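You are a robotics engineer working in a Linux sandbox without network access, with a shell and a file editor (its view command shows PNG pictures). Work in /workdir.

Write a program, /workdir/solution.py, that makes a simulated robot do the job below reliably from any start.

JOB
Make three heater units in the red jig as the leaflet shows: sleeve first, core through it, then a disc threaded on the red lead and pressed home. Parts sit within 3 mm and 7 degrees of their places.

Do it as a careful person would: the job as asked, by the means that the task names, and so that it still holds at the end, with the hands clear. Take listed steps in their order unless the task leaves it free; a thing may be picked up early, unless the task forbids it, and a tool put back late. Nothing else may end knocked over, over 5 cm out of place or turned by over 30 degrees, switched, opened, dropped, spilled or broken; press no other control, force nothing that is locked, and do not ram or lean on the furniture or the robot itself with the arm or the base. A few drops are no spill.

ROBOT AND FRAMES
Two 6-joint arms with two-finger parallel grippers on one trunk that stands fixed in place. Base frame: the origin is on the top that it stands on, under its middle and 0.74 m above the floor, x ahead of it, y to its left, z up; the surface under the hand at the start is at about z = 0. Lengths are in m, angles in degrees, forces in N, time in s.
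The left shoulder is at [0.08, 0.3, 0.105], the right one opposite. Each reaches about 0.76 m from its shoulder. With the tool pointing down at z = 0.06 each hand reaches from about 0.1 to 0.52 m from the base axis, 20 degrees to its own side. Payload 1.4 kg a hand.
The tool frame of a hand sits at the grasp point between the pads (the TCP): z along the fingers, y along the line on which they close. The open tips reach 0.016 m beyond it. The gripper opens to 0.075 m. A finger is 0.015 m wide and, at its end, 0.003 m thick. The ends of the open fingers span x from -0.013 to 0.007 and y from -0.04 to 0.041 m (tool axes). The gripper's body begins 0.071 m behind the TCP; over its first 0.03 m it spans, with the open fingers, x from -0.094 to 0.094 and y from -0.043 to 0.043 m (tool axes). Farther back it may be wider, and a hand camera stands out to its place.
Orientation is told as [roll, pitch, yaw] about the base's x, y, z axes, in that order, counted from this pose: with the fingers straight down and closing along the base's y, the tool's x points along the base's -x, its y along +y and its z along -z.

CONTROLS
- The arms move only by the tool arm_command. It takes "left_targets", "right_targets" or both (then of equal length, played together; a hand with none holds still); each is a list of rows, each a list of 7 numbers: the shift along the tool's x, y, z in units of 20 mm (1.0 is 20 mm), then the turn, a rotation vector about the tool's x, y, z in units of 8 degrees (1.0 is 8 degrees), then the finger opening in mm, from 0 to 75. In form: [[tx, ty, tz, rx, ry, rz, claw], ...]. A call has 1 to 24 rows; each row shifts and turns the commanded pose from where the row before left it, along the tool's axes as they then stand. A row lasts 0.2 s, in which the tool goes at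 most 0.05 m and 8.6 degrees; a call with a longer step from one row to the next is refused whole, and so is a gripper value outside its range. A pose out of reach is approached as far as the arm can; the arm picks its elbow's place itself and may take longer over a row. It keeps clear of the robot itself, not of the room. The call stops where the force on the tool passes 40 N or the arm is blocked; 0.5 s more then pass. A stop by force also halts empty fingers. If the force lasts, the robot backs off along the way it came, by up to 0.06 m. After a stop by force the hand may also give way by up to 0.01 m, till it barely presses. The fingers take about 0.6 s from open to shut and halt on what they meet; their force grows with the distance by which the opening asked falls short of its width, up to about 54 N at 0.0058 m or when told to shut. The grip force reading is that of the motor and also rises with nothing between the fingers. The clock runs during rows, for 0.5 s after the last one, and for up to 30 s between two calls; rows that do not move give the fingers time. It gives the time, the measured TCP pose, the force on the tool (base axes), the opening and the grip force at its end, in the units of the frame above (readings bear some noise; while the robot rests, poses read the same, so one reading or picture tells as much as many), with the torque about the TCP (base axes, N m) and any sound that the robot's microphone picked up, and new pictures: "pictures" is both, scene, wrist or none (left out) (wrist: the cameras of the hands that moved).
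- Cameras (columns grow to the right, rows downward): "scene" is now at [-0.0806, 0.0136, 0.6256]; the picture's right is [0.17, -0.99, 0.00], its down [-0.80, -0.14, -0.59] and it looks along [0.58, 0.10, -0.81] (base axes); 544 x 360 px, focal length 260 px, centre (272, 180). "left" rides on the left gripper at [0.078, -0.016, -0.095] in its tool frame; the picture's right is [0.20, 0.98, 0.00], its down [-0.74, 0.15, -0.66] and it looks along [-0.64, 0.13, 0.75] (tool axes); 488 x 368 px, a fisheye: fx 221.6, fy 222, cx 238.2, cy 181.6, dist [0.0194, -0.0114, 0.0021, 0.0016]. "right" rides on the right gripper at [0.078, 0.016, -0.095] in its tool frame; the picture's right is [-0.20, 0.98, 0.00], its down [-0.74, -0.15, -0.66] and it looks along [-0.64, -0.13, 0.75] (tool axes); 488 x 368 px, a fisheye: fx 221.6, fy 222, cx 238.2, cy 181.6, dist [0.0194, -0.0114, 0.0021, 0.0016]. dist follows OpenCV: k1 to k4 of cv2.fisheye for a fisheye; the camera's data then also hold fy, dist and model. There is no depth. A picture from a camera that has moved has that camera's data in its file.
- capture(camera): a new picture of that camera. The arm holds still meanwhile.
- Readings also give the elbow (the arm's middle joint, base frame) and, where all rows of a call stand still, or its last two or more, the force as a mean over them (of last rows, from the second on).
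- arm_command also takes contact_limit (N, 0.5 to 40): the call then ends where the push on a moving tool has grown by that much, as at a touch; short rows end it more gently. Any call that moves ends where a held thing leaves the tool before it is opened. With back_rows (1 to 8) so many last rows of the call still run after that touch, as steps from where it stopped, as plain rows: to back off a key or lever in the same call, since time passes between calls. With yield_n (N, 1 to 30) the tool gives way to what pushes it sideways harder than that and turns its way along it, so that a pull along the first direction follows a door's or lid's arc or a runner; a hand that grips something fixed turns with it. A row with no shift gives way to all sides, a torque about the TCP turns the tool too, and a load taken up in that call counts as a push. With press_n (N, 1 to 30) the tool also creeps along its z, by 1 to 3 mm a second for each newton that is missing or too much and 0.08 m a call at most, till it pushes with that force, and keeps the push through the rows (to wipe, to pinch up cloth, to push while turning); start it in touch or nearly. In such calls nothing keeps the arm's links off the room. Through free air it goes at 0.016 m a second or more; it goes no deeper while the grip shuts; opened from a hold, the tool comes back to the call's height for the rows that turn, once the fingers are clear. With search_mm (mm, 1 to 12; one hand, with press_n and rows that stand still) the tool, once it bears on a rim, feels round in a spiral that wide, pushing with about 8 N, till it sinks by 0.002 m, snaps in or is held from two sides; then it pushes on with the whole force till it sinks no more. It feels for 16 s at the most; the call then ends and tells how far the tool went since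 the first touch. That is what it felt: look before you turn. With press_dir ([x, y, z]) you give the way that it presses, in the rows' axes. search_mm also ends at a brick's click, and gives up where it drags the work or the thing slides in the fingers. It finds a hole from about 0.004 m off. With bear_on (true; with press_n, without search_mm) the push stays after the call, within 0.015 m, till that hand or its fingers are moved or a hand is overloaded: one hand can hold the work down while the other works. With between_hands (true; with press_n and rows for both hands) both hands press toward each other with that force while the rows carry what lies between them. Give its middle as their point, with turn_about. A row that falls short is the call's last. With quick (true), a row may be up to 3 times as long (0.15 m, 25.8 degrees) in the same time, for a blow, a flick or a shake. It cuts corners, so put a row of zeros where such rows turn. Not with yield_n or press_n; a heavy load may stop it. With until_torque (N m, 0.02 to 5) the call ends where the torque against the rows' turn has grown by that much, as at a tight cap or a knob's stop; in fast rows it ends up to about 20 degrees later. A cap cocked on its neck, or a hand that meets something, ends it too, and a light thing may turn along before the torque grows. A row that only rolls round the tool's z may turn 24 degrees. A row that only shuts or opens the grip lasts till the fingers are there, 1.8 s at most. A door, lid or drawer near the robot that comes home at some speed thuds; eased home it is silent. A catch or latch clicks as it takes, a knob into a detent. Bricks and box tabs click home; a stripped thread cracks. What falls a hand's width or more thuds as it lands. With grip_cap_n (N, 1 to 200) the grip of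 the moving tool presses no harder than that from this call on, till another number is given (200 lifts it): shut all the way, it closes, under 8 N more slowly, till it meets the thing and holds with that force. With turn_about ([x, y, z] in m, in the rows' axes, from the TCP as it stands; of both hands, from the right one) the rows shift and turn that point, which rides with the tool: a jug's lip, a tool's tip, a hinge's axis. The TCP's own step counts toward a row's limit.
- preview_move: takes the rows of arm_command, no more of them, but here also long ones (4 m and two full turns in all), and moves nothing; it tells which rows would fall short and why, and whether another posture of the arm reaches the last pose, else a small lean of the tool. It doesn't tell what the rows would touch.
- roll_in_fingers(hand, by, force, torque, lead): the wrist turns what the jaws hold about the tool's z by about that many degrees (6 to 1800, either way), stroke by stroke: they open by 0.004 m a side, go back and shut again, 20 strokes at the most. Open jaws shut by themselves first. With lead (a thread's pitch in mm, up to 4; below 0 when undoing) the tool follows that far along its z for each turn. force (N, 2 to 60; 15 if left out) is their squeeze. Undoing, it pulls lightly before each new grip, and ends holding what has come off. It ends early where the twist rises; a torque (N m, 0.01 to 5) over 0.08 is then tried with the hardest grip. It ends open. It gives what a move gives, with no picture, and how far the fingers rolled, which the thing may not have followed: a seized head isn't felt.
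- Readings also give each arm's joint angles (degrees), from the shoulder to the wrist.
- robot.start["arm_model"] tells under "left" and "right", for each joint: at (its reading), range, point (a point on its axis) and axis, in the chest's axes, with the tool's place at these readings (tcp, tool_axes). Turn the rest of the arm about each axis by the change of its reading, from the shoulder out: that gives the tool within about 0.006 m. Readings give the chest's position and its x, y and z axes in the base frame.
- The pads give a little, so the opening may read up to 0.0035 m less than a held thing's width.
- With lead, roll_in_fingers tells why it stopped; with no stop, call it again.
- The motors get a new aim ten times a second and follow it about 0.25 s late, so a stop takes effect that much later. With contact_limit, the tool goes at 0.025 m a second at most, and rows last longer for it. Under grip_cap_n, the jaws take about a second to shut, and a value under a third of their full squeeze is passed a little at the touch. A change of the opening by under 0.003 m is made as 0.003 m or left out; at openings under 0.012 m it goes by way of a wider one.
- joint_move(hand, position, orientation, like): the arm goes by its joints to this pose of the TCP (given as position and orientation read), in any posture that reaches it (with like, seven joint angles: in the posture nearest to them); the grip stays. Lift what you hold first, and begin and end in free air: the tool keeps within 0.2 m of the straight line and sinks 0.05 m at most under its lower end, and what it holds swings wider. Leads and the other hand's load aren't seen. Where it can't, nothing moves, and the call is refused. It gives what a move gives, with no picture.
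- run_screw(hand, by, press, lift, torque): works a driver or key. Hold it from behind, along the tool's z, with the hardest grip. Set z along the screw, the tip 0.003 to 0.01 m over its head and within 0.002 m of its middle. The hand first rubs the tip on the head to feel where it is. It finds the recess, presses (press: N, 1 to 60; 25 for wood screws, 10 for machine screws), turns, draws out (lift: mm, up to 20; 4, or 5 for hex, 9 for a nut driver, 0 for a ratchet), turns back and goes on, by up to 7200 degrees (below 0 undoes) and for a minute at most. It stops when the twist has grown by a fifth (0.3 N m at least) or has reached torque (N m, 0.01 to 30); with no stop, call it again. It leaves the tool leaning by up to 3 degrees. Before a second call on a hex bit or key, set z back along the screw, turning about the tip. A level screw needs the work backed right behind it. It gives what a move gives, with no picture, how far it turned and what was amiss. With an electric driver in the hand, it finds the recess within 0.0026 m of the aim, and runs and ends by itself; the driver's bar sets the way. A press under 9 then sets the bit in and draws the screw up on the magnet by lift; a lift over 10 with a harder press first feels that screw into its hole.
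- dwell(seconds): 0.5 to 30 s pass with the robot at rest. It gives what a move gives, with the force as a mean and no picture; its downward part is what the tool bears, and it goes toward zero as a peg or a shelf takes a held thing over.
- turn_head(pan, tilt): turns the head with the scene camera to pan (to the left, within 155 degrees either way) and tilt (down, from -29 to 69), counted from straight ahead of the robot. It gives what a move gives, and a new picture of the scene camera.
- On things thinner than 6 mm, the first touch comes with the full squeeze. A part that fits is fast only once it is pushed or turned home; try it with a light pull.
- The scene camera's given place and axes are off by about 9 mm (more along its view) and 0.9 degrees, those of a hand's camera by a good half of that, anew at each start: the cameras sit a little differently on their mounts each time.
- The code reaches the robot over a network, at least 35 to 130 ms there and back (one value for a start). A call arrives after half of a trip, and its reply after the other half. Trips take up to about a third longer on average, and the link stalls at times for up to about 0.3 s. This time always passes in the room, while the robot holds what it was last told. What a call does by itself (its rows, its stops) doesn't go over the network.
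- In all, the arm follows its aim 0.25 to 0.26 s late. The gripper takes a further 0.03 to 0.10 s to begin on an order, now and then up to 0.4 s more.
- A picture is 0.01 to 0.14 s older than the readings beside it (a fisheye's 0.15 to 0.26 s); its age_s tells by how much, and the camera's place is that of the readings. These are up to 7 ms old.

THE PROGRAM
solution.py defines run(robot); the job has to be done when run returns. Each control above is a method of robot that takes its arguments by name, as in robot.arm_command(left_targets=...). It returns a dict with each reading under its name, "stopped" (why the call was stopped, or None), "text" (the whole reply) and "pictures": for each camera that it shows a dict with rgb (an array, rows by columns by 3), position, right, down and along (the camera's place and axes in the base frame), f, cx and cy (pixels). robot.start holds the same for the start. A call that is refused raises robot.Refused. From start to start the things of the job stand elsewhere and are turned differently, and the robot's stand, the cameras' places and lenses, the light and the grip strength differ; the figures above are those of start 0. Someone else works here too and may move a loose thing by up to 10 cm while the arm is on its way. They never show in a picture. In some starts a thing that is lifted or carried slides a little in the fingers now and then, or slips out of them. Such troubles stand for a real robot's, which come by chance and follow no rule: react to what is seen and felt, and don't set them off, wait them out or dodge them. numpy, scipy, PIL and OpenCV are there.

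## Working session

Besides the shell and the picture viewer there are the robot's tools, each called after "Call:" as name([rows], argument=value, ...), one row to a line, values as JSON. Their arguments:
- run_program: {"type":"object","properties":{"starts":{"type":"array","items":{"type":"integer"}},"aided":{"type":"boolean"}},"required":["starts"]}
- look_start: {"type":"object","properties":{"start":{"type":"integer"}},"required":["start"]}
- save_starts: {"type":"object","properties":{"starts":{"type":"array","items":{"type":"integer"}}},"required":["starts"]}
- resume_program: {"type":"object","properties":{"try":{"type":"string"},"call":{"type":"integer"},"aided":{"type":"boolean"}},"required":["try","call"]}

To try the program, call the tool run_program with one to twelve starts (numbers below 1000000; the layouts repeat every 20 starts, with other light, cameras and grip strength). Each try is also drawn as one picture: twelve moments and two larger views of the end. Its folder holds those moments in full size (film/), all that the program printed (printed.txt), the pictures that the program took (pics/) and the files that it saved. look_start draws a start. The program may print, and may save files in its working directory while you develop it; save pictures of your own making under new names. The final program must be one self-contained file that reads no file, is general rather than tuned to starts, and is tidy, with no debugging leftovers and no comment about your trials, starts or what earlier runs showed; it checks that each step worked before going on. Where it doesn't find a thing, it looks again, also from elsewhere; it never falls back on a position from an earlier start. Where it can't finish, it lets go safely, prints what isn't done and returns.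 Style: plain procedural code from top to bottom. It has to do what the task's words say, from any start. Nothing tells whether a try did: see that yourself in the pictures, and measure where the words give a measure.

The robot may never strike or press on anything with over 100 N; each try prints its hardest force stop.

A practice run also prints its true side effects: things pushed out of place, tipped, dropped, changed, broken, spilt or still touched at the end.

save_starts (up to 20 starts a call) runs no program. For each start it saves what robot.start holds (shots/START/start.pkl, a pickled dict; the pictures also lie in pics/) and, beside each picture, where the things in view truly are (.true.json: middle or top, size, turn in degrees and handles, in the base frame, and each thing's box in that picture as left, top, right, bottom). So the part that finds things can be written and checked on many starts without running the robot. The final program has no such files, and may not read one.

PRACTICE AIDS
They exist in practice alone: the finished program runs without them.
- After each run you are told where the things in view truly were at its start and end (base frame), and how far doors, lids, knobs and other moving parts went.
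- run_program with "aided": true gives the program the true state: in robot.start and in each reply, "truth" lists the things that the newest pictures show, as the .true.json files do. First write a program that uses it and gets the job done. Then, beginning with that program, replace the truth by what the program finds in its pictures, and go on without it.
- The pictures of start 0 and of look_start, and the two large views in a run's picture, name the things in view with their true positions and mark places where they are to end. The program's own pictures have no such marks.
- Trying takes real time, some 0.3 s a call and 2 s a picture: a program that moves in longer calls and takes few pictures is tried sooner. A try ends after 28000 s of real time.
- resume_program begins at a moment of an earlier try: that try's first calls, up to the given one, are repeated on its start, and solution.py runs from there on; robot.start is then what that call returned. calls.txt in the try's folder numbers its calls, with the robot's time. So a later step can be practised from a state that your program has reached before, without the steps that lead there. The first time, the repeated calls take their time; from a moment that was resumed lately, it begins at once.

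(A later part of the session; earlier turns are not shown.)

```bash
cd /workdir/dev; wc -l src/*.py debug.py; cat src/a_head.py src/b_motion.py
```

```text
  132 src/a_head.py
  155 src/b_motion.py
  185 src/c_vision.py
  136 src/d_things.py
   88 src/e_parts.py
   68 src/f_plan.py
   70 src/g_survey.py
  110 src/h_pick.py
   87 src/i_set.py
   48 src/k_run.py
   82 debug.py
 1161 total
"""Makes three heater units in the red jig: sleeves, then cores, then discs pressed home.

The scene camera only tells roughly where things are. Each pick and each fit is steered by the
hand's own camera, which matches the known outlines of the jig, holders, tray and parts to the
edges in its picture. Lengths are in metres and angles in degrees, unless noted.
"""
import itertools

import cv2
import numpy as np
from scipy import ndimage
from scipy.spatial.transform import Rotation

# ---------------------------------------------------------------- sizes

MM = 0.001
UP = np.array([0.0, 0.0, 1.0])
FINGERS_DOWN = np.diag([-1.0, 1.0, -1.0])

# Length, width, height of the side face, and height of the top above the table.
BLOCKS = {
    "jig": (0.170, 0.0554, 0.014, 0.030),
    "sleeve holder": (0.160, 0.048, 0.016, 0.016),
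    "core holder": (0.160, 0.048, 0.026, 0.026),
    "tray": (0.170, 0.200, 0.0, 0.016),
}
FLOOR = 0.004
JIG_PITCH = 0.055
HOLDER_PITCH = 0.052
SLEEVE_LENGTH, SLEEVE_RADIUS = 0.030, 0.003
PIN_LENGTH, PIN_RADIUS = 0.043, 0.00165
COLLAR_HEIGHT, COLLAR_WIDTH = 0.010, 0.0086
CORE_LENGTH, LEAD_END, LEAD_RADIUS = 0.085, 0.0818, 0.0008
DISC_HEIGHT, DISC_RADIUS = 0.0073, 0.01225

# For each kind of part: its width between the pads, the opening for taking it, the fingertips' height
# above its lower end, the lift that frees it, its lower end's height above the jig's top when seated,
# and how far it goes in.
KINDS = {
    "sleeve": {"width": 0.006, "opening": 0.026, "grip": 0.020, "hover": 0.045, "lift": 0.030, "seat": -0.0143, "depth": 0.0143},
    "core": {"width": 0.009, "opening": 0.030, "grip": 0.041, "hover": 0.060, "lift": 0.050, "seat": -0.0273, "depth": 0.043},
    "disc": {"width": 0.025, "opening": 0.040, "grip": 0.0012, "hover": 0.045, "lift": 0.025, "seat": 0.026, "depth": 0.032},
}

# Corners of one finger in the tool frame, with y counted from its pad.
FINGER = MM * np.array([
    [6.2, 1.0, 16.3], [6.7, 3.1, 13.0], [6.6, 7.4, -10.5], [6.3, 26.1, -55.0],
    [-5.9, -0.4, 14.7], [-42.4, 1.9, -25.0], [6.5, 0.0, -10.0],
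    [6.5, 0.0, -70.0], [6.5, 28.0, -70.0], [-60.0, 0.0, -60.0], [-60.0, 28.0, -70.0]])

# What the program knows at each moment; run() fills these.
LINK = {}
HANDS = {}
PLACES = {}
STOCK = {}
UNITS = []


# ---------------------------------------------------------------- frames

def frame(turn=None, place=None):
    pose = np.eye(4)
    if turn is not None:
        pose[:3, :3] = turn
    if place is not None:
        pose[:3, 3] = place
    return pose


def inverse(pose):
    return frame(pose[:3, :3].T, -pose[:3, :3].T @ pose[:3, 3])


def apply(pose, points):
    return np.asarray(points) @ np.swapaxes(pose[..., :3, :3], -1, -2) + (
        pose[..., None, :3, 3] if pose.ndim == 3 else pose[:3, 3])


def shifted(pose, by):
    return frame(pose[:3, :3], pose[:3, 3] + by)


def turn_by(vector):
    """Rotation matrix of a rotation vector in radians."""
    return Rotation.from_rotvec(vector).as_matrix()


def nudge(steps):
    """Poses of small steps, each a shift and a rotation vector."""
    steps = np.asarray(steps, float)
    poses = np.zeros(steps.shape[:-1] + (4, 4))
    poses[..., :3, :3] = turn_by(steps[..., 3:])
    poses[..., :3, 3] = steps[..., :3]
    poses[..., 3, 3] = 1.0
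    return poses


def step_of(pose):
    return np.r_[pose[:3, 3], Rotation.from_matrix(pose[:3, :3]).as_rotvec()]


def about_z(angle):
    return turn_by(np.radians(angle) * UP)


def unit(vectors):
    return vectors / (np.linalg.norm(vectors, axis=-1, keepdims=True) + 1e-12)


def bearing(vector):
    return np.degrees(np.arctan2(vector[..., 1], vector[..., 0]))


def wrapped(angle, period=360.0):
    return (angle + period / 2) % period - period / 2


def turn_onto(a, b):
    """The shortest rotation that takes direction a to direction b."""
    axis = np.cross(a, b)
    return turn_by(unit(axis) * np.arctan2(np.linalg.norm(axis), a @ b))


def hand_axes(yaw, lean):
    """Tool axes with a level closing line, the fingers leaning forward toward the bearing yaw."""
    return about_z(yaw) @ turn_by([0.0, -np.radians(lean), 0.0]) @ FINGERS_DOWN


def spread(shift_mm, turn_deg):
    """Standard deviations of a pose, along and about its own axes."""
    return np.r_[np.broadcast_to(shift_mm, 3) * MM, np.radians(np.broadcast_to(turn_deg, 3))]


# ---------------------------------------------------------------- arm motion

TRAVEL_HEIGHT = 0.17


def reading(hand):
    """The tool's pose as the motors tell it."""
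    reply = LINK["reply"]
    turn = Rotation.from_euler("xyz", reply[hand + "_orientation"], degrees=True).as_matrix()
    return frame(turn @ FINGERS_DOWN, reply[hand + "_position"])


def arm_turn(hand, place):
    return about_z(bearing(place - HANDS[hand]["base"]))


def tilt_error(hand, place):
    """The rotation from the read to the true tool axes. It swings round with the arm."""
    swing = arm_turn(hand, place)
    return swing @ HANDS[hand]["tilt"] @ swing.T


def tool_pose(hand):
    read = reading(hand)
    return frame(tilt_error(hand, read[:3, 3]) @ read[:3, :3], read[:3, 3])


def as_command(hand, pose):
    return frame(tilt_error(hand, pose[:3, 3]).T @ pose[:3, :3], pose[:3, 3])


def joint_room(hand, poses):
    """How far the elbow and the two tightest wrist joints stay from their limits at these poses."""
    x_axis, y_axis, z_axis, place = (poses[..., :3, k] for k in range(4))
    wrist = place - 0.0445 * x_axis - 0.166 * z_axis - HANDS[hand]["base"]
    out = unit(wrist * [1, 1, 0])
    across = np.cross(UP, out)
    pitch = np.arctan2((z_axis * out).sum(-1), z_axis[..., 2])
    far = (wrist * out).sum(-1) - 0.0742 * np.sin(pitch) - 0.02
    high = wrist[..., 2] - 0.0742 * np.cos(pitch) - 0.105
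    upper, fore = 0.264, 0.2523
    bend = np.arccos(np.clip((far ** 2 + high ** 2 - upper ** 2 - fore ** 2) / (2 * upper * fore), -1, 1))
    shoulder = np.arctan2(far, high) - np.arctan2(fore * np.sin(bend), upper + fore * np.cos(bend))
    wrist_pitch = wrapped(np.degrees(pitch - shoulder - bend) - 13.75)
    level_x = unit(np.cross(across, z_axis))
    roll = np.degrees(np.arctan2((y_axis * level_x).sum(-1), (x_axis * level_x).sum(-1)))
    bend = np.degrees(bend)
    return np.minimum.reduce([0.6 * (bend - 12), 158 - bend, 88 - np.abs(wrist_pitch), 118 - np.abs(roll)])


def within_reach(hand, pose):
    """The pose, leaned outward as little as the arm needs to get there."""
    axis = -arm_turn(hand, pose[:3, 3])[:, 1]
    options = np.repeat(pose[None], 31, axis=0)
    options[:, :3, :3] = turn_by(np.radians(np.arange(31) * 2.0)[:, None] * axis) @ pose[:3, :3]
    room = joint_room(hand, options)
    return options[np.argmax(room >= min(4.0, room.max()))]


def rows_between(start, poses, opening, stride):
    rows = []
    for end in poses:
        step = step_of(inverse(start) @ end)
        count = int(max(np.linalg.norm(step[:3]) / stride, np.linalg.norm(step[3:]) / (4 * stride))) + 1
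        for k in range(count):
            shift = turn_by(step[3:] * k / count).T @ step[:3] / count
            rows.append([*map(float, shift / 0.02), *map(float, np.degrees(step[3:]) / count / 8), opening / MM])
        start = end
    return rows


def command(hand, poses=(), opening=None, stride=0.03, rest=0, **options):
    """Runs the aim through these poses. Returns False if the arm was stopped on the way."""
    state = HANDS[hand]
    if opening is not None:
        state["opening"] = float(opening)
    rows = rows_between(state["aim"], poses, state["opening"], stride)
    rows += [[0.0] * 6 + [state["opening"] / MM]] * rest
    if len(poses):
        state["aim"] = poses[-1]
    for k in range(0, len(rows), 24):
        reply = LINK["robot"].arm_command(**{hand + "_targets": rows[k:k + 24]}, pictures="none", **options)
        LINK["reply"] = reply
        LINK["heard"] += reply["text"].partition("heard:")[2].partition("\n")[0]
        if reply["stopped"] or "commanded pose is now" in reply["text"]:
            state["aim"] = reading(hand)
            return False
    return True


def move(hand, pose, **options):
    return command(hand, [as_command(hand, pose)], **options)


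def route(hand, start, goal):
    """Poses that lead up from start, across at travel height clear of the arm's base, and down to goal."""
    base = HANDS[hand]["base"]
    angles = [Rotation.from_matrix(arm_turn(hand, end[:3, 3]).T @ end[:3, :3] @ FINGERS_DOWN).as_euler("ZYX")
              for end in (start, goal)]
    tops = [np.r_[end[:2, 3], max(end[2, 3], TRAVEL_HEIGHT)] for end in (start, goal)]
    nearest = min(np.linalg.norm((top - base)[:2]) for top in tops)
    poses = [shifted(start, t * (tops[0] - start[:3, 3])) for t in (0.25, 0.5, 0.75)]
    for t in np.linspace(0, 1, 9):
        place = tops[0] + t * (tops[1] - tops[0])
        out = (place - base) * [1, 1, 0]
        least = min(0.22, nearest + 0.3 * t * (1 - t))
        place = place + unit(out) * max(0.0, least - np.linalg.norm(out))
        turn = Rotation.from_euler("ZYX", angles[0] + t * (angles[1] - angles[0])).as_matrix()
        poses.append(frame(arm_turn(hand, place) @ turn @ FINGERS_DOWN, place))
    poses += [shifted(goal, t * (tops[1] - goal[:3, 3])) for t in (0.75, 0.5, 0.25, 0.0)]
    return [within_reach(hand, pose) for pose in poses]


def travel(hand, goal, **options):
    return command(hand, route(hand, HANDS[hand]["aim"], as_command(hand, goal)), rest=1, **options)


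def settle(hand, pose, within=0.5 * MM, tries=5):
    """Brings the tool to the pose against the joints' friction, by shifting the aim."""
    ok = move(hand, pose, stride=0.01, rest=1)
    for _ in range(tries):
        miss = pose[:3, 3] - reading(hand)[:3, 3]
        if not ok or np.linalg.norm(miss * [1, 1, 0.5]) < within:
            break
        aim = HANDS[hand]["aim"][:3, 3] + 0.7 * miss
        aim = pose[:3, 3] + np.clip(aim - pose[:3, 3], -2 * MM, 2 * MM)
        ok = command(hand, [frame(HANDS[hand]["aim"][:3, :3], aim)])
    return ok


def set_fingers(hand, opening, **options):
    command(hand, opening=opening, rest=4, **options)
    return LINK["reply"][hand + "_opening"]



def lower(hand, depth, step=3 * MM):
    """Lowers the tool by this much, step by step. Returns True if something held it up on the way."""
    count = int(np.ceil(depth / step))
    for _ in range(count):
        before = reading(hand)[2, 3]
        if not command(hand, [shifted(HANDS[hand]["aim"], -depth / count * UP)]):
            return True
        height = reading(hand)[2, 3]
        if height - HANDS[hand]["aim"][2, 3] > 2.4 * MM and before - height < 0.55 * depth / count:
            return True
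    return False


def rise(hand, height):
    """Raises the tool straight up from where it really is."""
    start = frame(HANDS[hand]["aim"][:3, :3], reading(hand)[:3, 3])
    poses = [within_reach(hand, shifted(start, t * height * UP)) for t in (0.0, 0.25, 0.5, 0.75, 1.0)]
    return command(hand, poses, stride=0.008)
```

```bash
cd /workdir/dev; cat src/c_vision.py src/d_things.py src/e_parts.py
```

```text
# ---------------------------------------------------------------- pictures

def to_pixels(view, points):
    """Pixels of points given in the camera's frame."""
    centre = np.array([view["cx"], view["cy"]])
    if "dist" not in view:
        return points[..., :2] / np.maximum(points[..., 2:], MM) * view["f"] + centre
    radius = np.hypot(points[..., 0], points[..., 1]) + 1e-12
    angle = np.arctan2(radius, points[..., 2])
    bent = angle * np.polyval([*view["dist"][::-1], 1.0], angle ** 2)
    return points[..., :2] * (bent / radius)[..., None] * [view["f"], view["fy"]] + centre


def pixels_of(view, pose, points):
    """Pixels of points of a thing that stands at pose."""
    return to_pixels(view, apply(inverse(view["eye"]) @ pose, points))


def sample(image, pixels, how=cv2.INTER_LINEAR):
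    pixels = np.atleast_2d(pixels).astype(np.float32)
    values = cv2.remap(image, pixels[..., 0], pixels[..., 1], how)
    return values.reshape(pixels.shape[:-1] + image.shape[2:])


def hide(view, pose, points, margin=2):
    """Takes the convex hull of these points out of the view's usable pixels."""
    points = np.asarray(points)
    between = points[:, None, None] + np.linspace(0, 1, 5)[:, None] * (points[:, None] - points[:, None, None])
    hull = cv2.convexHull(np.round(pixels_of(view, pose, between.reshape(-1, 3))).astype(np.int32))
    cv2.fillConvexPoly(view["clear"], hull, 0)
    cv2.polylines(view["clear"], [hull], True, 0, 2 * margin)


def finger_corners(side, opening):
    return (FINGER + [0, opening / 2, 0]) * [1, side, 1]


def make_view(picture):
    view = dict(picture, image=picture["rgb"].astype(np.float32), slopes={})
    axes = Rotation.from_matrix(np.c_[picture["right"], picture["down"], picture["along"]]).as_matrix()
    view["eye"] = frame(axes, picture["position"])
    view["clear"] = np.zeros(picture["rgb"].shape[:2], np.uint8)
    view["clear"][3:-3, 3:-3] = 1
    if "dist" in view:
        rows, columns = np.indices(view["clear"].shape)
        view["clear"][(np.hypot(columns - view["cx"], rows - view["cy"]) > 236) | (rows > 300)] = 0
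    return view


def take_picture(camera):
    return make_view(LINK["robot"].capture(camera=camera)["pictures"][camera])


def look(hand):
    """A picture of the hand's camera, with its true mount and with the fingers masked."""
    view = take_picture(hand)
    view["tool"] = tool_pose(hand)
    view["eye"] = view["tool"] @ HANDS[hand]["mount"]
    for side in (-1, 1):
        corners = finger_corners(side, LINK["reply"][hand + "_opening"])
        hide(view, view["tool"], corners[[0, 1, 2, 4, 6]])
        hide(view, view["tool"], corners[2:])
    return view


# ---------------------------------------------------------------- matching outlines to edges
# An outline has one row per point: its place, its direction (anticlockwise round the thing as the
# camera sees it) and the mix of red, green and blue that falls on leaving the thing. A mix of
# zeros stands for any change of colour.

BLOOM = 0.3
REDDER = np.array([0.7, -0.7, 0.0])
BRIGHTER = np.array([0.5, 0.5, 0.5])
BLUER = np.array([0.0, -0.4, 0.9])
PALER = np.array([0.0, 0.7, 0.7])
ANY_CHANGE = np.zeros(3)


def line(a, b, count, mix):
    a, b = np.asarray(a, float), np.asarray(b, float)
    places = a + ((np.arange(count) + 0.5) / count)[:, None] * (b - a)
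    return np.c_[places, np.tile(unit(b - a), (count, 1)), np.tile(mix, (count, 1))]


def arc(radius, height, first, last, count, mix):
    angles = np.radians(np.linspace(first, last, count))
    c, s, zero = np.cos(angles), np.sin(angles), np.zeros(count)
    return np.c_[radius * c, radius * s, zero + height, -s, c, zero, np.tile(mix, (count, 1))]


def flanks(eye, radius, low, high, count, mix):
    """The two sides of an upright cylinder."""
    side = radius * np.cross(UP, unit(eye * [1, 1, 0]))
    return np.vstack([line(side + low * UP, side + high * UP, count, mix),
                      line(high * UP - side, low * UP - side, count, mix)])


def outline_pixels(view, pose, outline):
    """Where an outline shows, its outward normals there, and which of its points can be seen."""
    pixels = pixels_of(view, pose, outline[:, :3])
    along = unit(pixels_of(view, pose, outline[:, :3] + 0.1 * MM * outline[:, 3:6]) - pixels)
    return pixels, along[:, ::-1] * [-1, 1], sample(view["clear"], pixels, cv2.INTER_NEAREST) > 0


def fall(slopes, mix):
    return np.where(mix.any(-1), -(slopes * mix).sum(-1), 0.8 * np.linalg.norm(slopes, axis=-1))


def nearest_edges(view, pixels, normals, mix, reach):
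    """Offset along each normal to the best edge within reach, in pixels, and that edge's strength."""
    steps = np.arange(-reach - 2, reach + 2.01, 0.5)
    across = pixels[:, None] + steps[:, None] * normals[:, None]
    along = normals[:, None, ::-1] * [1, -1]
    colours = sum(sample(view["image"], across + k * along, cv2.INTER_CUBIC) for k in (-1, 0, 1)) / 3
    strength = fall(2 * ndimage.gaussian_filter1d(colours, 1.4, axis=1, order=1), mix[:, None])[:, 3:-3]
    steps = steps[4:-4]
    before, here, after = strength[:, :-2], strength[:, 1:-1], strength[:, 2:]
    peaks = np.where((here >= before) & (here > after), here, 0.0)
    best = np.arange(len(pixels)), np.argmax(peaks * np.exp(-0.5 * (steps / reach) ** 2), axis=1)
    bend = np.minimum((before - 2 * here + after)[best], -1e-6)
    return steps[best[1]] + np.clip(0.25 * (before - after)[best] / bend, -0.25, 0.25), peaks[best]


def rough_scores(view, poses, outline, blur, faint):
    """How well the outline lies on edges of the blurred picture, for many poses at once."""
    if blur not in view["slopes"]:
        soft = cv2.GaussianBlur(view["image"], (0, 0), blur)
        view["slopes"][blur] = [cv2.Sobel(soft, cv2.CV_32F, *d) * blur / 8 * view["clear"][..., None]
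                                for d in ((1, 0), (0, 1))]
    _, normals, _ = outline_pixels(view, poses[0], outline)
    pixels = pixels_of(view, poses, outline[:, :3])
    slopes = sum(sample(image, pixels) * normals[:, k, None] for k, image in enumerate(view["slopes"][blur]))
    strength = fall(slopes, outline[:, 6:])
    return (strength / (np.abs(strength) + 2 * faint)).sum(axis=1)


def refine(views, shape, pose, guess, doubt, faint):
    """Least-squares fit of the outline to the nearest edges. Returns the pose and a report.

    Bright things look a little too large, so the outline may also swell by part of a pixel.
    """
    swell, doubt = BLOOM, np.r_[doubt, 0.2]
    for reach in (4, 3, 2, 2):
        found = []
        for view in views:
            outline = shape(view, apply(inverse(pose), view["eye"][:3, 3]))
            pixels, normals, seen = outline_pixels(view, pose, outline)
            offsets, strength = nearest_edges(view, pixels + swell * normals, normals, outline[:, 6:], reach)
            edges = pixels + (swell + offsets)[:, None] * normals
            found.append((view, outline[:, :3], edges, normals, seen, strength))
        seen, strength = (np.concatenate([f[k] for f in found]) for k in (4, 5))
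        usable = seen * np.clip(strength / faint - 0.5, 0, 1)
        for _ in range(3):
            poses = pose @ nudge(np.vstack([np.zeros(6), 1e-6 * np.eye(6)]))
            misses = np.hstack([((pixels_of(f[0], poses, f[1]) - f[2]) * f[3]).sum(-1) for f in found]) + swell
            slopes = np.vstack([(misses[1:] - misses[0]) / 1e-6, np.ones(len(seen))])
            agree = usable / (1 + (misses[0] / (0.3 * reach)) ** 2)
            weights = agree / 0.5 ** 2
            off = np.r_[step_of(inverse(guess) @ pose), swell - BLOOM]
            certainty = (slopes * weights) @ slopes.T + np.diag(doubt ** -2.0)
            step = -np.linalg.solve(certainty, (slopes * weights) @ misses[0] + off / doubt ** 2)
            pose, swell = pose @ nudge(step[:6]), swell + step[6]
    return pose, {"share": agree.sum() / max(seen.sum(), 1), "seen": seen.mean(), "swell": swell,
                  "score": agree.sum() - 0.5 * ((off / doubt) ** 2).sum(),
                  "doubt": np.sqrt(np.diag(np.linalg.inv(certainty)))[:6]}


def fit(views, shape, guess, doubt, faint=4.0, blurs=()):
    """Finds the pose of a shape near guess. With blurs, it first tries many poses within the doubt."""
    starts = [guess]
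    if blurs:
        random = np.random.default_rng(0)
        outlines = [shape(view, apply(inverse(guess), view["eye"][:3, 3])) for view in views]
        best, width = np.zeros((1, 6)), 1.1 * doubt
        for blur in blurs:
            steps = np.vstack([best, best[random.integers(len(best), size=1500)]
                               + width * random.standard_normal((1500, 6))])
            poses = guess @ nudge(steps)
            scores = sum(rough_scores(v, poses, o, blur, faint) for v, o in zip(views, outlines))
            best = steps[np.argsort(0.2 * ((steps / doubt) ** 2).sum(axis=1) - scores)[:20]]
            width = 0.45 * width
        starts += list(guess @ nudge(best[[0, 1, 3, 7]]))
    return max((refine(views, shape, start, guess, doubt, faint) for start in starts), key=lambda f: f[1]["score"])


# ---------------------------------------------------------------- the cameras' mounts

def fingers_outline(view, eye):
    parts = []
    for side in (-1, 1):
        tip, taper, kink, knuckle, heel, root = finger_corners(side, view["opening"])[:6]
        edges = [(taper, kink, 8), (kink, knuckle, 14)]
        if side * (heel[1] - eye[1]) > 4 * MM:
            edges.append((root, heel, 14))
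        for a, b, count in edges:
            a, b = a + 0.12 * (b - a), b + 0.12 * (a - b)
            parts.append(line(*((b, a) if side < 0 else (a, b))[::-1], count, -BRIGHTER))
        ahead = unit(tip - (kink + 0.7 * heel + 0.3 * root) / 2)
        across = unit(np.cross(ahead, tip - eye))
        parts.append(line(tip - 1e-5 * across, tip + 1e-5 * across, 3, -BRIGHTER))
    return np.vstack(parts)


def rest_pose(hand, yaw=10.0, lean=58.0):
    """Out of the other hand's way, with the wall behind the fingers in the hand's picture."""
    side = np.sign(HANDS[hand]["base"][1])
    return frame(hand_axes(side * yaw, lean), HANDS[hand]["base"] + [0.23, side * 0.15, 0.19])


def find_mount(hand):
    """Finds where the hand's camera really sits, from the outline of its own fingers."""
    for yaw, lean in ((10, 58), (35, 66), (-10, 70)):
        travel(hand, rest_pose(hand, yaw, lean))
        views = []
        for opening in (0.075, 0.026):
            opening = set_fingers(hand, opening)
            views.append(dict(take_picture(hand), eye=HANDS[hand]["mount"], opening=opening))
        fingers, report = fit(views, fingers_outline, np.eye(4), spread(5, 0.3), blurs=(6, 4, 2, 1.5))
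        if report["share"] > 0.75:
            HANDS[hand]["mount"] = inverse(fingers) @ HANDS[hand]["mount"]
            return True
    return False


# ---------------------------------------------------------------- jig, holders and tray

def colour_maps(view):
    """How much each pixel looks like the jig, a holder, the tray, the table or a white part (0 to 1)."""
    if "maps" not in view:
        r, g, b = cv2.GaussianBlur(view["image"], (0, 0), 0.8).transpose(2, 0, 1)
        total = r + g + b + 30
        red = np.clip(10 * (r - np.maximum(g, b)) / total - 0.3, 0, 1)
        blue = np.clip(12 * (b - g) / total - 0.7, 0, 1)
        greenish = (g - r) / total
        mat = (greenish > 0.04) & (blue == 0) & (view["clear"] > 0)
        usual, level = (np.median(greenish[mat]), np.median(g[mat])) if mat.any() else (0.1, 80.0)
        table = np.clip(2.5 * greenish / usual - 0.6, 0, 1) * (1 - blue)
        plain = (1 - table) * (1 - red) * (1 - blue)
        bright = np.clip(2 * np.minimum(r, g) / level - 2.4, 0, 1)
        view["maps"] = {"jig": red, "tray": blue, "table": table, "white": bright * (1 - red),
                        "sleeve holder": plain * (1 - bright), "core holder": plain * (1 - bright)}
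    return view["maps"]


def plan_view(view, values, height, centre, span, cell):
    """A map of the picture's values on a level plane: the map and its cells' places."""
    steps = np.arange(-span, span + cell / 2, cell)
    places = np.stack(np.meshgrid(centre[0] + steps, centre[1] + steps, [height], indexing="ij"), -1)[:, :, 0]
    pixels = pixels_of(view, np.eye(4), places.reshape(-1, 3)).reshape(len(steps), -1, 2)
    return sample((values * view["clear"]).astype(np.float32), pixels), places


def spot_block(view, name, centre, span, avoid=()):
    """The level rectangle near centre that looks most like the block: its pose and a score up to 1."""
    length, width, _, top = BLOCKS[name]
    maps, cell, rim = colour_maps(view), 0.004, 0.018
    span += 0.14
    own, places = plan_view(view, maps[name], top - 2 * MM, centre, span, cell)
    table, _ = plan_view(view, maps["table"], top - 2 * MM, centre, span, cell)
    white, _ = plan_view(view, maps["white"], top - 2 * MM, centre, span, cell)
    allowed = np.abs(places[..., :2] - centre[:2]).max(-1) < span - 0.14
    for other in avoid:
        allowed &= np.linalg.norm(places[..., :2] - other[:2], axis=-1) > 0.055
    size = int((np.hypot(length, width) / 2 + rim) / cell) + 1
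    grid = np.moveaxis(np.mgrid[-size:size + 1, -size:size + 1, 0:1][..., 0], 0, -1) * cell
    best = None, -np.inf
    for yaw in range(-180, 0, 3):
        outside = (np.abs(grid @ about_z(yaw))[..., :2] - [length / 2, width / 2]).max(-1)
        inner = np.clip(0.5 - outside / cell, 0, 1).astype(np.float32)
        ring = (1 - inner) * (outside < rim)
        scores = (cv2.filter2D(own - table - 0.3 * white, -1, inner / inner.sum())
                  + cv2.filter2D(table - own, -1, ring / ring.sum())) / 2
        at = np.unravel_index(np.argmax(np.where(allowed, scores, -np.inf)), scores.shape)
        if scores[at] > best[1]:
            best = frame(about_z(yaw), np.r_[places[at][:2], top]), scores[at]
    return best


def block_shape(name):
    length, width, side, _ = BLOCKS[name]
    corners = np.array([[1, 1, 0], [-1, 1, 0], [-1, -1, 0], [1, -1, 0]]) * [length / 2, width / 2, 0]
    rim, fold, corner = {"jig": (REDDER, REDDER, 3 * MM), "tray": (BLUER, BLUER, 25 * MM)}.get(
        name, (REDDER, BRIGHTER, 3 * MM))

    def shape(view, eye):
        parts = []
        for a, b in zip(corners, np.roll(corners, -1, axis=0)):
            along = unit(b - a)
            a, b = a + corner * along, b - corner * along
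            count = int(np.linalg.norm(b - a) / (3.5 * MM))
            facing = unit(eye - (a + b) / 2) @ np.cross(along, UP)
            if facing < 0.06 or facing > 0.15:
                parts.append(line(a, b, count, fold if facing > 0.06 else rim))
            if facing > 0.25 and side:
                parts.append(line(a - side * UP, b - side * UP, count // 2, rim))
        return np.vstack(parts)
    return shape



def sight_block(hand, view, name, close=False):
    """Updates the block's place from this picture, and the hand's tilt, as the block stands level."""
    shape, guess = block_shape(name), PLACES[name]
    if close:
        pose, report = fit([view], shape, guess, spread(2.0, (0.5, 0.5, 1.0)), 3.0, (2, 1.5))
    else:
        starts = [guess, spot_block(view, name, guess[:3, 3], 0.03)[0]]
        pose, report = max((fit([view], shape, start, spread((8, 8, 7), (2, 2, 3)), 3.0, (6, 4, 2, 1.5))
                            for start in starts), key=lambda found: found[1]["score"])
    if report["share"] < 0.45 or report["seen"] < 0.3:
        return False
    if pose[:3, 0] @ guess[:3, 0] < 0:
        pose = pose @ frame(about_z(180))
    level, tcp = turn_onto(pose[:3, 2], UP), view["tool"][:3, 3]
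    swing = arm_turn(hand, tcp)
    HANDS[hand]["tilt"] = swing.T @ level @ swing @ HANDS[hand]["tilt"]
    level = frame(level, tcp - level @ tcp)
    view["tool"], view["eye"], PLACES[name] = level @ view["tool"], level @ view["eye"], level @ pose
    view["over"] = name
    return True

# ---------------------------------------------------------------- the parts' outlines
# A part's frame lies at its lower end, with z along its axis.

def tube(eye, radius, low, high, count, mix, ends):
    """Silhouette of an upright cylinder seen from above, with its lower and upper ends or without."""
    facing = bearing(eye)
    parts = [flanks(eye, radius, low + 0.5 * MM, high - 0.5 * MM, count, mix)]
    count = int(5 + 1500 * radius)
    if "lower" in ends:
        parts.append(arc(radius, low, facing - 65, facing + 65, count, mix))
    if "upper" in ends:
        parts.append(arc(radius, high, facing + 105, facing + 255, count, mix))
    return np.vstack(parts)


def sleeve_shape(sunk):
    def shape(view, eye):
        facing = bearing(eye)
        if view.get("over") == "jig":
            return tube(eye, SLEEVE_RADIUS, sunk, SLEEVE_LENGTH, 10, -REDDER, ["upper"] + ["lower"] * (sunk == 0))
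        return np.vstack([tube(eye, SLEEVE_RADIUS, sunk, SLEEVE_LENGTH, 8, PALER, ["upper"]),
                          arc(SLEEVE_RADIUS, SLEEVE_LENGTH, facing - 60, facing + 60, 7, PALER)])
    return shape


def collar_outline(eye):
    corners = np.array([[1, 1, 0], [-1, 1, 0], [-1, -1, 0], [1, -1, 0]]) * COLLAR_WIDTH / 2
    low, high = PIN_LENGTH * UP, (PIN_LENGTH + COLLAR_HEIGHT) * UP
    ahead = np.roll(corners, -1, axis=0)
    facing = (unit(eye - low - corners) * unit(corners + ahead)).sum(axis=1)
    parts = []
    for k, (a, b) in enumerate(zip(corners, ahead)):
        inset = 0.1 * (b - a)
        if not 0 < facing[k] < 0.25:
            parts.append(line(a + inset + high, b - inset + high, 6, PALER))
        if facing[k] > 0:
            parts.append(line(a + inset + low, b - inset + low, 6, ANY_CHANGE))
        if (facing[k] > 0) != (facing[k - 3] > 0):
            parts.append(line(*((b + low, b + high) if facing[k] > 0 else (b + high, b + low)), 5, ANY_CHANGE))
    return np.vstack(parts)


def core_shape(sunk):
    def shape(view, eye):
        mix = -REDDER if view.get("over") == "jig" else ANY_CHANGE
        parts = [collar_outline(eye),
                 tube(eye, LEAD_RADIUS, PIN_LENGTH + COLLAR_HEIGHT + 6 * MM, LEAD_END, 12, REDDER, []),
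                 arc(0.3 * MM, LEAD_END, bearing(eye) + 150, bearing(eye) + 210, 4, REDDER)]
        if sunk < PIN_LENGTH - 10 * MM:
            parts.append(tube(eye, PIN_RADIUS, max(sunk, 4 * MM), PIN_LENGTH - 5 * MM, 10, mix, []))
        if sunk == 0:
            parts.append(arc(0.8 * MM, 1.2 * MM, bearing(eye) - 50, bearing(eye) + 50, 5, mix))
        return np.vstack(parts)
    return shape


def disc_shape(sunk):
    def shape(view, eye):
        facing = bearing(eye)
        return np.vstack([tube(eye, DISC_RADIUS, sunk, DISC_HEIGHT, 3, ANY_CHANGE, ["lower", "upper"]),
                          arc(DISC_RADIUS, DISC_HEIGHT, facing - 65, facing + 65, 16, BRIGHTER)])
    return shape


def see_part(view, kind, guess, doubt, sunk=0.0, pivot=0.0):
    """Fits a part that stands this deep in its hole and may tip about a point this high on it."""
    shape = {"sleeve": sleeve_shape, "core": core_shape, "disc": disc_shape}[kind](sunk)
    raised = lambda view, eye: shape(view, eye + pivot * UP) - np.r_[pivot * UP, np.zeros(6)]
    blurs = (4, 2, 1.5, 1) if doubt[:3].max() > 2 * MM else (2, 1.5, 1)
    pose, report = fit([view], raised, guess @ frame(None, pivot * UP), doubt, blurs=blurs)
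    return pose @ frame(None, -pivot * UP), report


def spot_discs(view, centre, span, height):
    """Discs that lie near centre, with their lower faces at about this height."""
    white, places = plan_view(view, colour_maps(view)["white"], height + DISC_HEIGHT, centre, span, 2 * MM)
    radius = np.hypot(*np.mgrid[-12:13, -12:13]) * 2 * MM
    inner, ring = radius < DISC_RADIUS - 2 * MM, (radius > DISC_RADIUS + 5 * MM) & (radius < 0.024)
    scores = cv2.filter2D(white, -1, inner / inner.sum() - ring / ring.sum())
    discs = []
    for place in places[(scores == ndimage.maximum_filter(scores, 13)) & (scores > 0.4)]:
        if any(np.linalg.norm((place - disc[:3, 3])[:2]) < 0.018 for disc in discs):
            continue
        pose, report = see_part(view, "disc", frame(None, place - DISC_HEIGHT * UP), spread((4, 4, 2.5), 1))
        if report["share"] > 0.5 and report["seen"] > 0.6:
            discs.append(pose)
    return discs
```

```bash
cd /workdir/dev; cat src/f_plan.py src/g_survey.py src/h_pick.py
```

```text
# ---------------------------------------------------------------- choosing a grip

# The hand as points in the tool frame: fingers, body and camera.
HAND_POINTS = np.vstack([
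    MM * np.array([[x, side * y, z] for side in (-1, 1) for x, y, z in (
        (6, 19, 10), (6, 24, -10), (-28, 19, -10), (6, 33, -32), (-45, 22, -30), (6, 43, -55), (-55, 36, -55))]),
    MM * np.array(list(itertools.product((-50, -25, 0, 25, 50), (-50, -25, 0, 25, 50), (-71,)))),
    MM * np.array(list(itertools.product((64, 94), (-30, 0, 30), (-78, -112))))])


def grip_pose(kind, place, yaw, lean):
    """The tool's pose that holds an upright part whose lower end is at place."""
    axes = hand_axes(yaw, lean)
    fingertip = place + KINDS[kind]["grip"] * UP - about_z(yaw)[:, 0] * 5 * MM * (1 - lean / 45)
    return frame(axes, fingertip - axes @ (FINGER[0] * [1, 0, 1]))


def socket(name, index, height=0.0):
    """The pose of a hole of the jig or of a holder, this high above the block's top."""
    pitch = JIG_PITCH if name == "jig" else HOLDER_PITCH
    return PLACES[name] @ frame(None, [(index - 1) * pitch, 0.0, height])


def tall_things():
    """Tops of the things that the hand has to stay clear of."""
    tops = [pose[:3, 3] + CORE_LENGTH * UP for pose in STOCK["core"]]
    tops += [pose[:3, 3] + SLEEVE_LENGTH * UP for pose in STOCK["sleeve"]]
    tops += [socket("jig", k, (0.0, 0.016, 0.058, 0.058)[count])[:3, 3] for k, count in enumerate(UNITS)]
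    return np.array(tops)


def stand_costs(hand, kind, place, rise, lean, yaws):
    """For each yaw, how awkward it is to hold the part at place and to raise it from there."""
    low = np.array([grip_pose(kind, place, yaw, lean) for yaw in yaws])
    high = low + frame(None, rise * UP) - np.eye(4)
    room = np.minimum(joint_room(hand, low), joint_room(hand, high))
    tops = tall_things()
    tops = tops[np.linalg.norm((tops - place)[:, :2], axis=1) > 0.02]
    apart = apply(low, HAND_POINTS)[:, :, None] - tops
    clear = np.hypot(np.linalg.norm(apart[..., :2], axis=-1), 1.5 * np.maximum(apart[..., 2], 0)).min(axis=(1, 2))
    twist = wrapped(yaws - bearing(place - HANDS[hand]["base"]))
    return (np.maximum(0, 14 - room) ** 2 / 20 + 100.0 * (room < 2) + (twist / 60) ** 2
            + np.maximum(0, 0.032 - clear) / (1.5 * MM) + 100.0 * (clear < 0.016))


def grip_options(kind, source, target):
    """Ways to take the part from the pose source to the pose target, the best first."""
    options = []
    jig_yaw = bearing(PLACES["jig"][:3, 0])
    turns = np.arange(-180.0, 180.0, 10.0)
    square = np.abs(wrapped(turns, 90))
    for hand, lean in itertools.product(HANDS, range(0, 46, 5)):
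        picks, sets = bearing(source[:3, 0]) + turns, jig_yaw + turns
        pick_costs = stand_costs(hand, kind, source[:3, 3], KINDS[kind]["lift"], lean, picks)
        set_costs = stand_costs(hand, kind, target[:3, 3], KINDS[kind]["depth"] + 0.02, lean, sets)
        set_costs += 1.5 * np.cos(np.radians(turns)) ** 2
        if kind != "disc":
            pick_costs += 2.5 * np.cos(np.radians(picks - bearing(PLACES[kind + " holder"][:3, 0]))) ** 2
        if kind == "core":
            pick_costs += (square / 15) ** 2
            set_costs += 4.0 * (square > 0)
        for j in np.argsort(set_costs)[:3]:
            i = np.argmin(pick_costs)
            cost = pick_costs[i] + set_costs[j] + ((lean - 20) / 12) ** 2
            options.append({"cost": cost, "hand": hand, "lean": lean, "pick": picks[i], "set": sets[j],
                            "source": source, "target": target})
    return sorted((option for option in options if option["cost"] < 100), key=lambda option: option["cost"])

# ---------------------------------------------------------------- finding things

def use(hand):
    """Sends the other hand to its rest, so that this one has the table to itself."""
    for other, state in HANDS.items():
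        if other != hand and state["busy"]:
            travel(other, rest_pose(other))
        state["busy"] = other == hand


def nearer_hand(place):
    return min(HANDS, key=lambda hand: abs(np.linalg.norm((place - HANDS[hand]["base"])[:2]) - 0.28))


def look_down_on(hand, place, turn=0.0):
    """A picture from high above the place."""
    use(hand)
    out = (place - HANDS[hand]["base"]) * [1, 1, 0]
    far = np.clip(np.linalg.norm(out) - 0.03, 0.2, 0.46)
    lean = np.interp(np.linalg.norm(out) - far, (-0.08, 0.03, 0.2), (0, 18, 35))
    travel(hand, frame(hand_axes(bearing(out) + turn, lean), HANDS[hand]["base"] + far * unit(out) + 0.14 * UP))
    return look(hand)


def overview():
    """Finds the blocks roughly in the scene picture."""
    use(None)
    view, centre = take_picture("scene"), np.array([0.3, 0.12, 0.0])
    for name in ("jig", "tray"):
        PLACES[name] = spot_block(view, name, centre, 0.45)[0]
    first = spot_block(view, "sleeve holder", centre, 0.45)[0][:3, 3]
    second = spot_block(view, "sleeve holder", centre, 0.45, [first])[0][:3, 3]
    for name, place in zip(("sleeve holder", "core holder"), sorted((first, second), key=lambda p: p[0])):
        PLACES[name] = spot_block(view, name, place, 0.02)[0]


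def survey(hand, name):
    """Looks for a block from above, round where it was last seen. Returns the picture, or None."""
    others = [PLACES[other][:3, 3] for other in BLOCKS if other != name]
    for turn in (0, 35, -35):
        view = look_down_on(hand, PLACES[name][:3, 3], turn)
        pose, score = spot_block(view, name, PLACES[name][:3, 3], 0.13, others)
        say("spot", name, pose, score)
        if score < 0.3:
            continue
        moved = np.linalg.norm((pose - PLACES[name])[:2, 3])
        PLACES[name] = pose @ frame(about_z(0 if pose[:3, 0] @ PLACES[name][:3, 0] > 0 else 180))
        if moved < 0.05 and (name == "tray" or sight_block(hand, view, name)):
            return view
    return None


def in_holder(view, kind, index):
    name = kind + " holder"
    sunk = BLOCKS[name][3] - FLOOR
    doubt = spread((0.8, 0.8, 0.3), (1.5, 1.5, 12 if kind == "core" else 1))
    return see_part(view, kind, socket(name, index, -sunk), doubt, sunk + MM)


def take_stock(kind):
    name = "tray" if kind == "disc" else kind + " holder"
    hand = nearer_hand(PLACES[name][:3, 3])
    view = survey(hand, name)
    if view is None:
        STOCK[kind] = []
    elif kind == "disc":
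        STOCK[kind] = spot_discs(view, PLACES[name][:3, 3], 0.14, FLOOR)
    else:
        STOCK[kind] = [pose for pose, report in (in_holder(view, kind, k) for k in range(3)) if report["share"] > 0.45]

# ---------------------------------------------------------------- taking a part

def can_reach(hand, poses):
    use(hand)
    rows = rows_between(HANDS[hand]["aim"], [as_command(hand, pose) for pose in poses], HANDS[hand]["opening"], 10.0)
    return "every row is in reach" in LINK["robot"].preview_move(**{hand + "_targets": rows})["text"]


def choose_grip(kind, hole):
    """The best way of bringing one of the parts in stock to this hole that the arm can really do."""
    target = socket("jig", hole, KINDS[kind]["seat"])
    options = [option for source in STOCK[kind] for option in grip_options(kind, source, target)]
    for option in sorted(options, key=lambda option: option["cost"] + 0.5 * (not HANDS[option["hand"]]["busy"])):
        poses = []
        for end, yaw in ((option["source"], option["pick"]), (target, option["set"])):
            low = grip_pose(kind, end[:3, 3], yaw, option["lean"])
            poses += [shifted(low, 0.04 * UP), low, shifted(low, 0.04 * UP)]
        if can_reach(option["hand"], poses):
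            return option
    return None


def at_grip(kind, grip, part, height=0.0):
    return grip_pose(kind, part[:3, 3] + height * UP, grip["pick"], grip["lean"])


def reach_into_holder(kind, grip):
    """Brings the open fingers round a part in its holder. Returns the part's pose, or None if it is gone."""
    hand, name, part = grip["hand"], kind + " holder", grip["source"]
    index = min(range(3), key=lambda k: np.linalg.norm((socket(name, k) - part)[:2, 3]))
    view = look(hand)
    if not sight_block(hand, view, name):
        return None
    part, report = in_holder(view, kind, index)
    if report["share"] < 0.45 or np.linalg.norm((part - grip["source"])[:2, 3]) > 0.035:
        return None
    inside = inverse(PLACES[name]) @ part
    move(hand, within_reach(hand, at_grip(kind, grip, part, KINDS[kind]["hover"])))
    for height in (0.012, 0.0, 0.0, 0.0):
        settle(hand, at_grip(kind, grip, part, height), within=0.8 * MM)
        if not sight_block(hand, look(hand), name, close=True):
            return None
        part = PLACES[name] @ inside
        if np.linalg.norm((at_grip(kind, grip, part) - tool_pose(hand))[:3, 3]) < 1.3 * MM:
            break
    return part


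def reach_round_disc(kind, grip):
    """Brings the open fingers round a disc. A light touch on what it lies on tells its height."""
    hand, part = grip["hand"], grip["source"]
    discs = spot_discs(look(hand), part[:3, 3], 0.06, part[2, 3])
    discs = [disc for disc in discs if np.linalg.norm((disc - part)[:2, 3]) < 0.03]
    if not discs:
        return None
    part = discs[0]
    settle(hand, at_grip(kind, grip, part, 0.018), within=MM)
    part, report = see_part(look(hand), kind, part, spread((2, 2, 1), 0.7))
    if report["share"] < 0.5:
        return None
    settle(hand, at_grip(kind, grip, part, 0.014), within=MM)
    if not lower(hand, 0.03):
        return None
    view = look(hand)
    part = along_ray(view, part, apply(view["tool"], FINGER[0] * [1, 0, 1])[2])
    for doubt in (spread((3, 3, 0.05), 0.5), spread((1.5, 1.5, 0.05), 0.5)):
        part, report = see_part(view, kind, frame(None, part[:3, 3]), doubt)
        if report["share"] < 0.5:
            return None
        settle(hand, at_grip(kind, grip, part), within=0.6 * MM)
        view = look(hand)
    return part


def along_ray(view, pose, height):
    """The pose, slid along the camera's line of sight to this height."""
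    ray = pose[:3, 3] - view["eye"][:3, 3]
    return shifted(pose, ray * (height - pose[2, 3]) / ray[2])


def holding(hand, kind):
    width = KINDS[kind]["width"]
    return max(width - 4.5 * MM, 2.5 * MM) < LINK["reply"][hand + "_opening"] < width + 2 * MM


def between_pads(kind, pose):
    """A part's pose in the tool frame once the pads have centred and straightened it."""
    pinch = KINDS[kind]["grip"] + 4 * MM
    axis = unit(pose[:3, 2] * [1, 0, 1])
    turn = np.c_[np.cross([0, 1, 0], axis), [0, 1, 0], axis]
    return frame(turn, apply(pose, pinch * UP) * [1, 0, 1] - pinch * axis)


def pick(kind, grip):
    """Takes the part and lifts it. Returns its pose in the tool frame, or None."""
    hand, facts = grip["hand"], KINDS[kind]
    travel(hand, at_grip(kind, grip, grip["source"], facts["hover"]), opening=facts["opening"])
    part = (reach_round_disc if kind == "disc" else reach_into_holder)(kind, grip)
    if part is None:
        return None
    held = between_pads(kind, inverse(tool_pose(hand)) @ part)
    set_fingers(hand, 0.0)
    if holding(hand, kind):
        rise(hand, facts["lift"])
    if not holding(hand, kind):
        set_fingers(hand, facts["opening"])
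        return None
    STOCK[kind] = [pose for pose in STOCK[kind] if pose is not grip["source"]]
    return held
```

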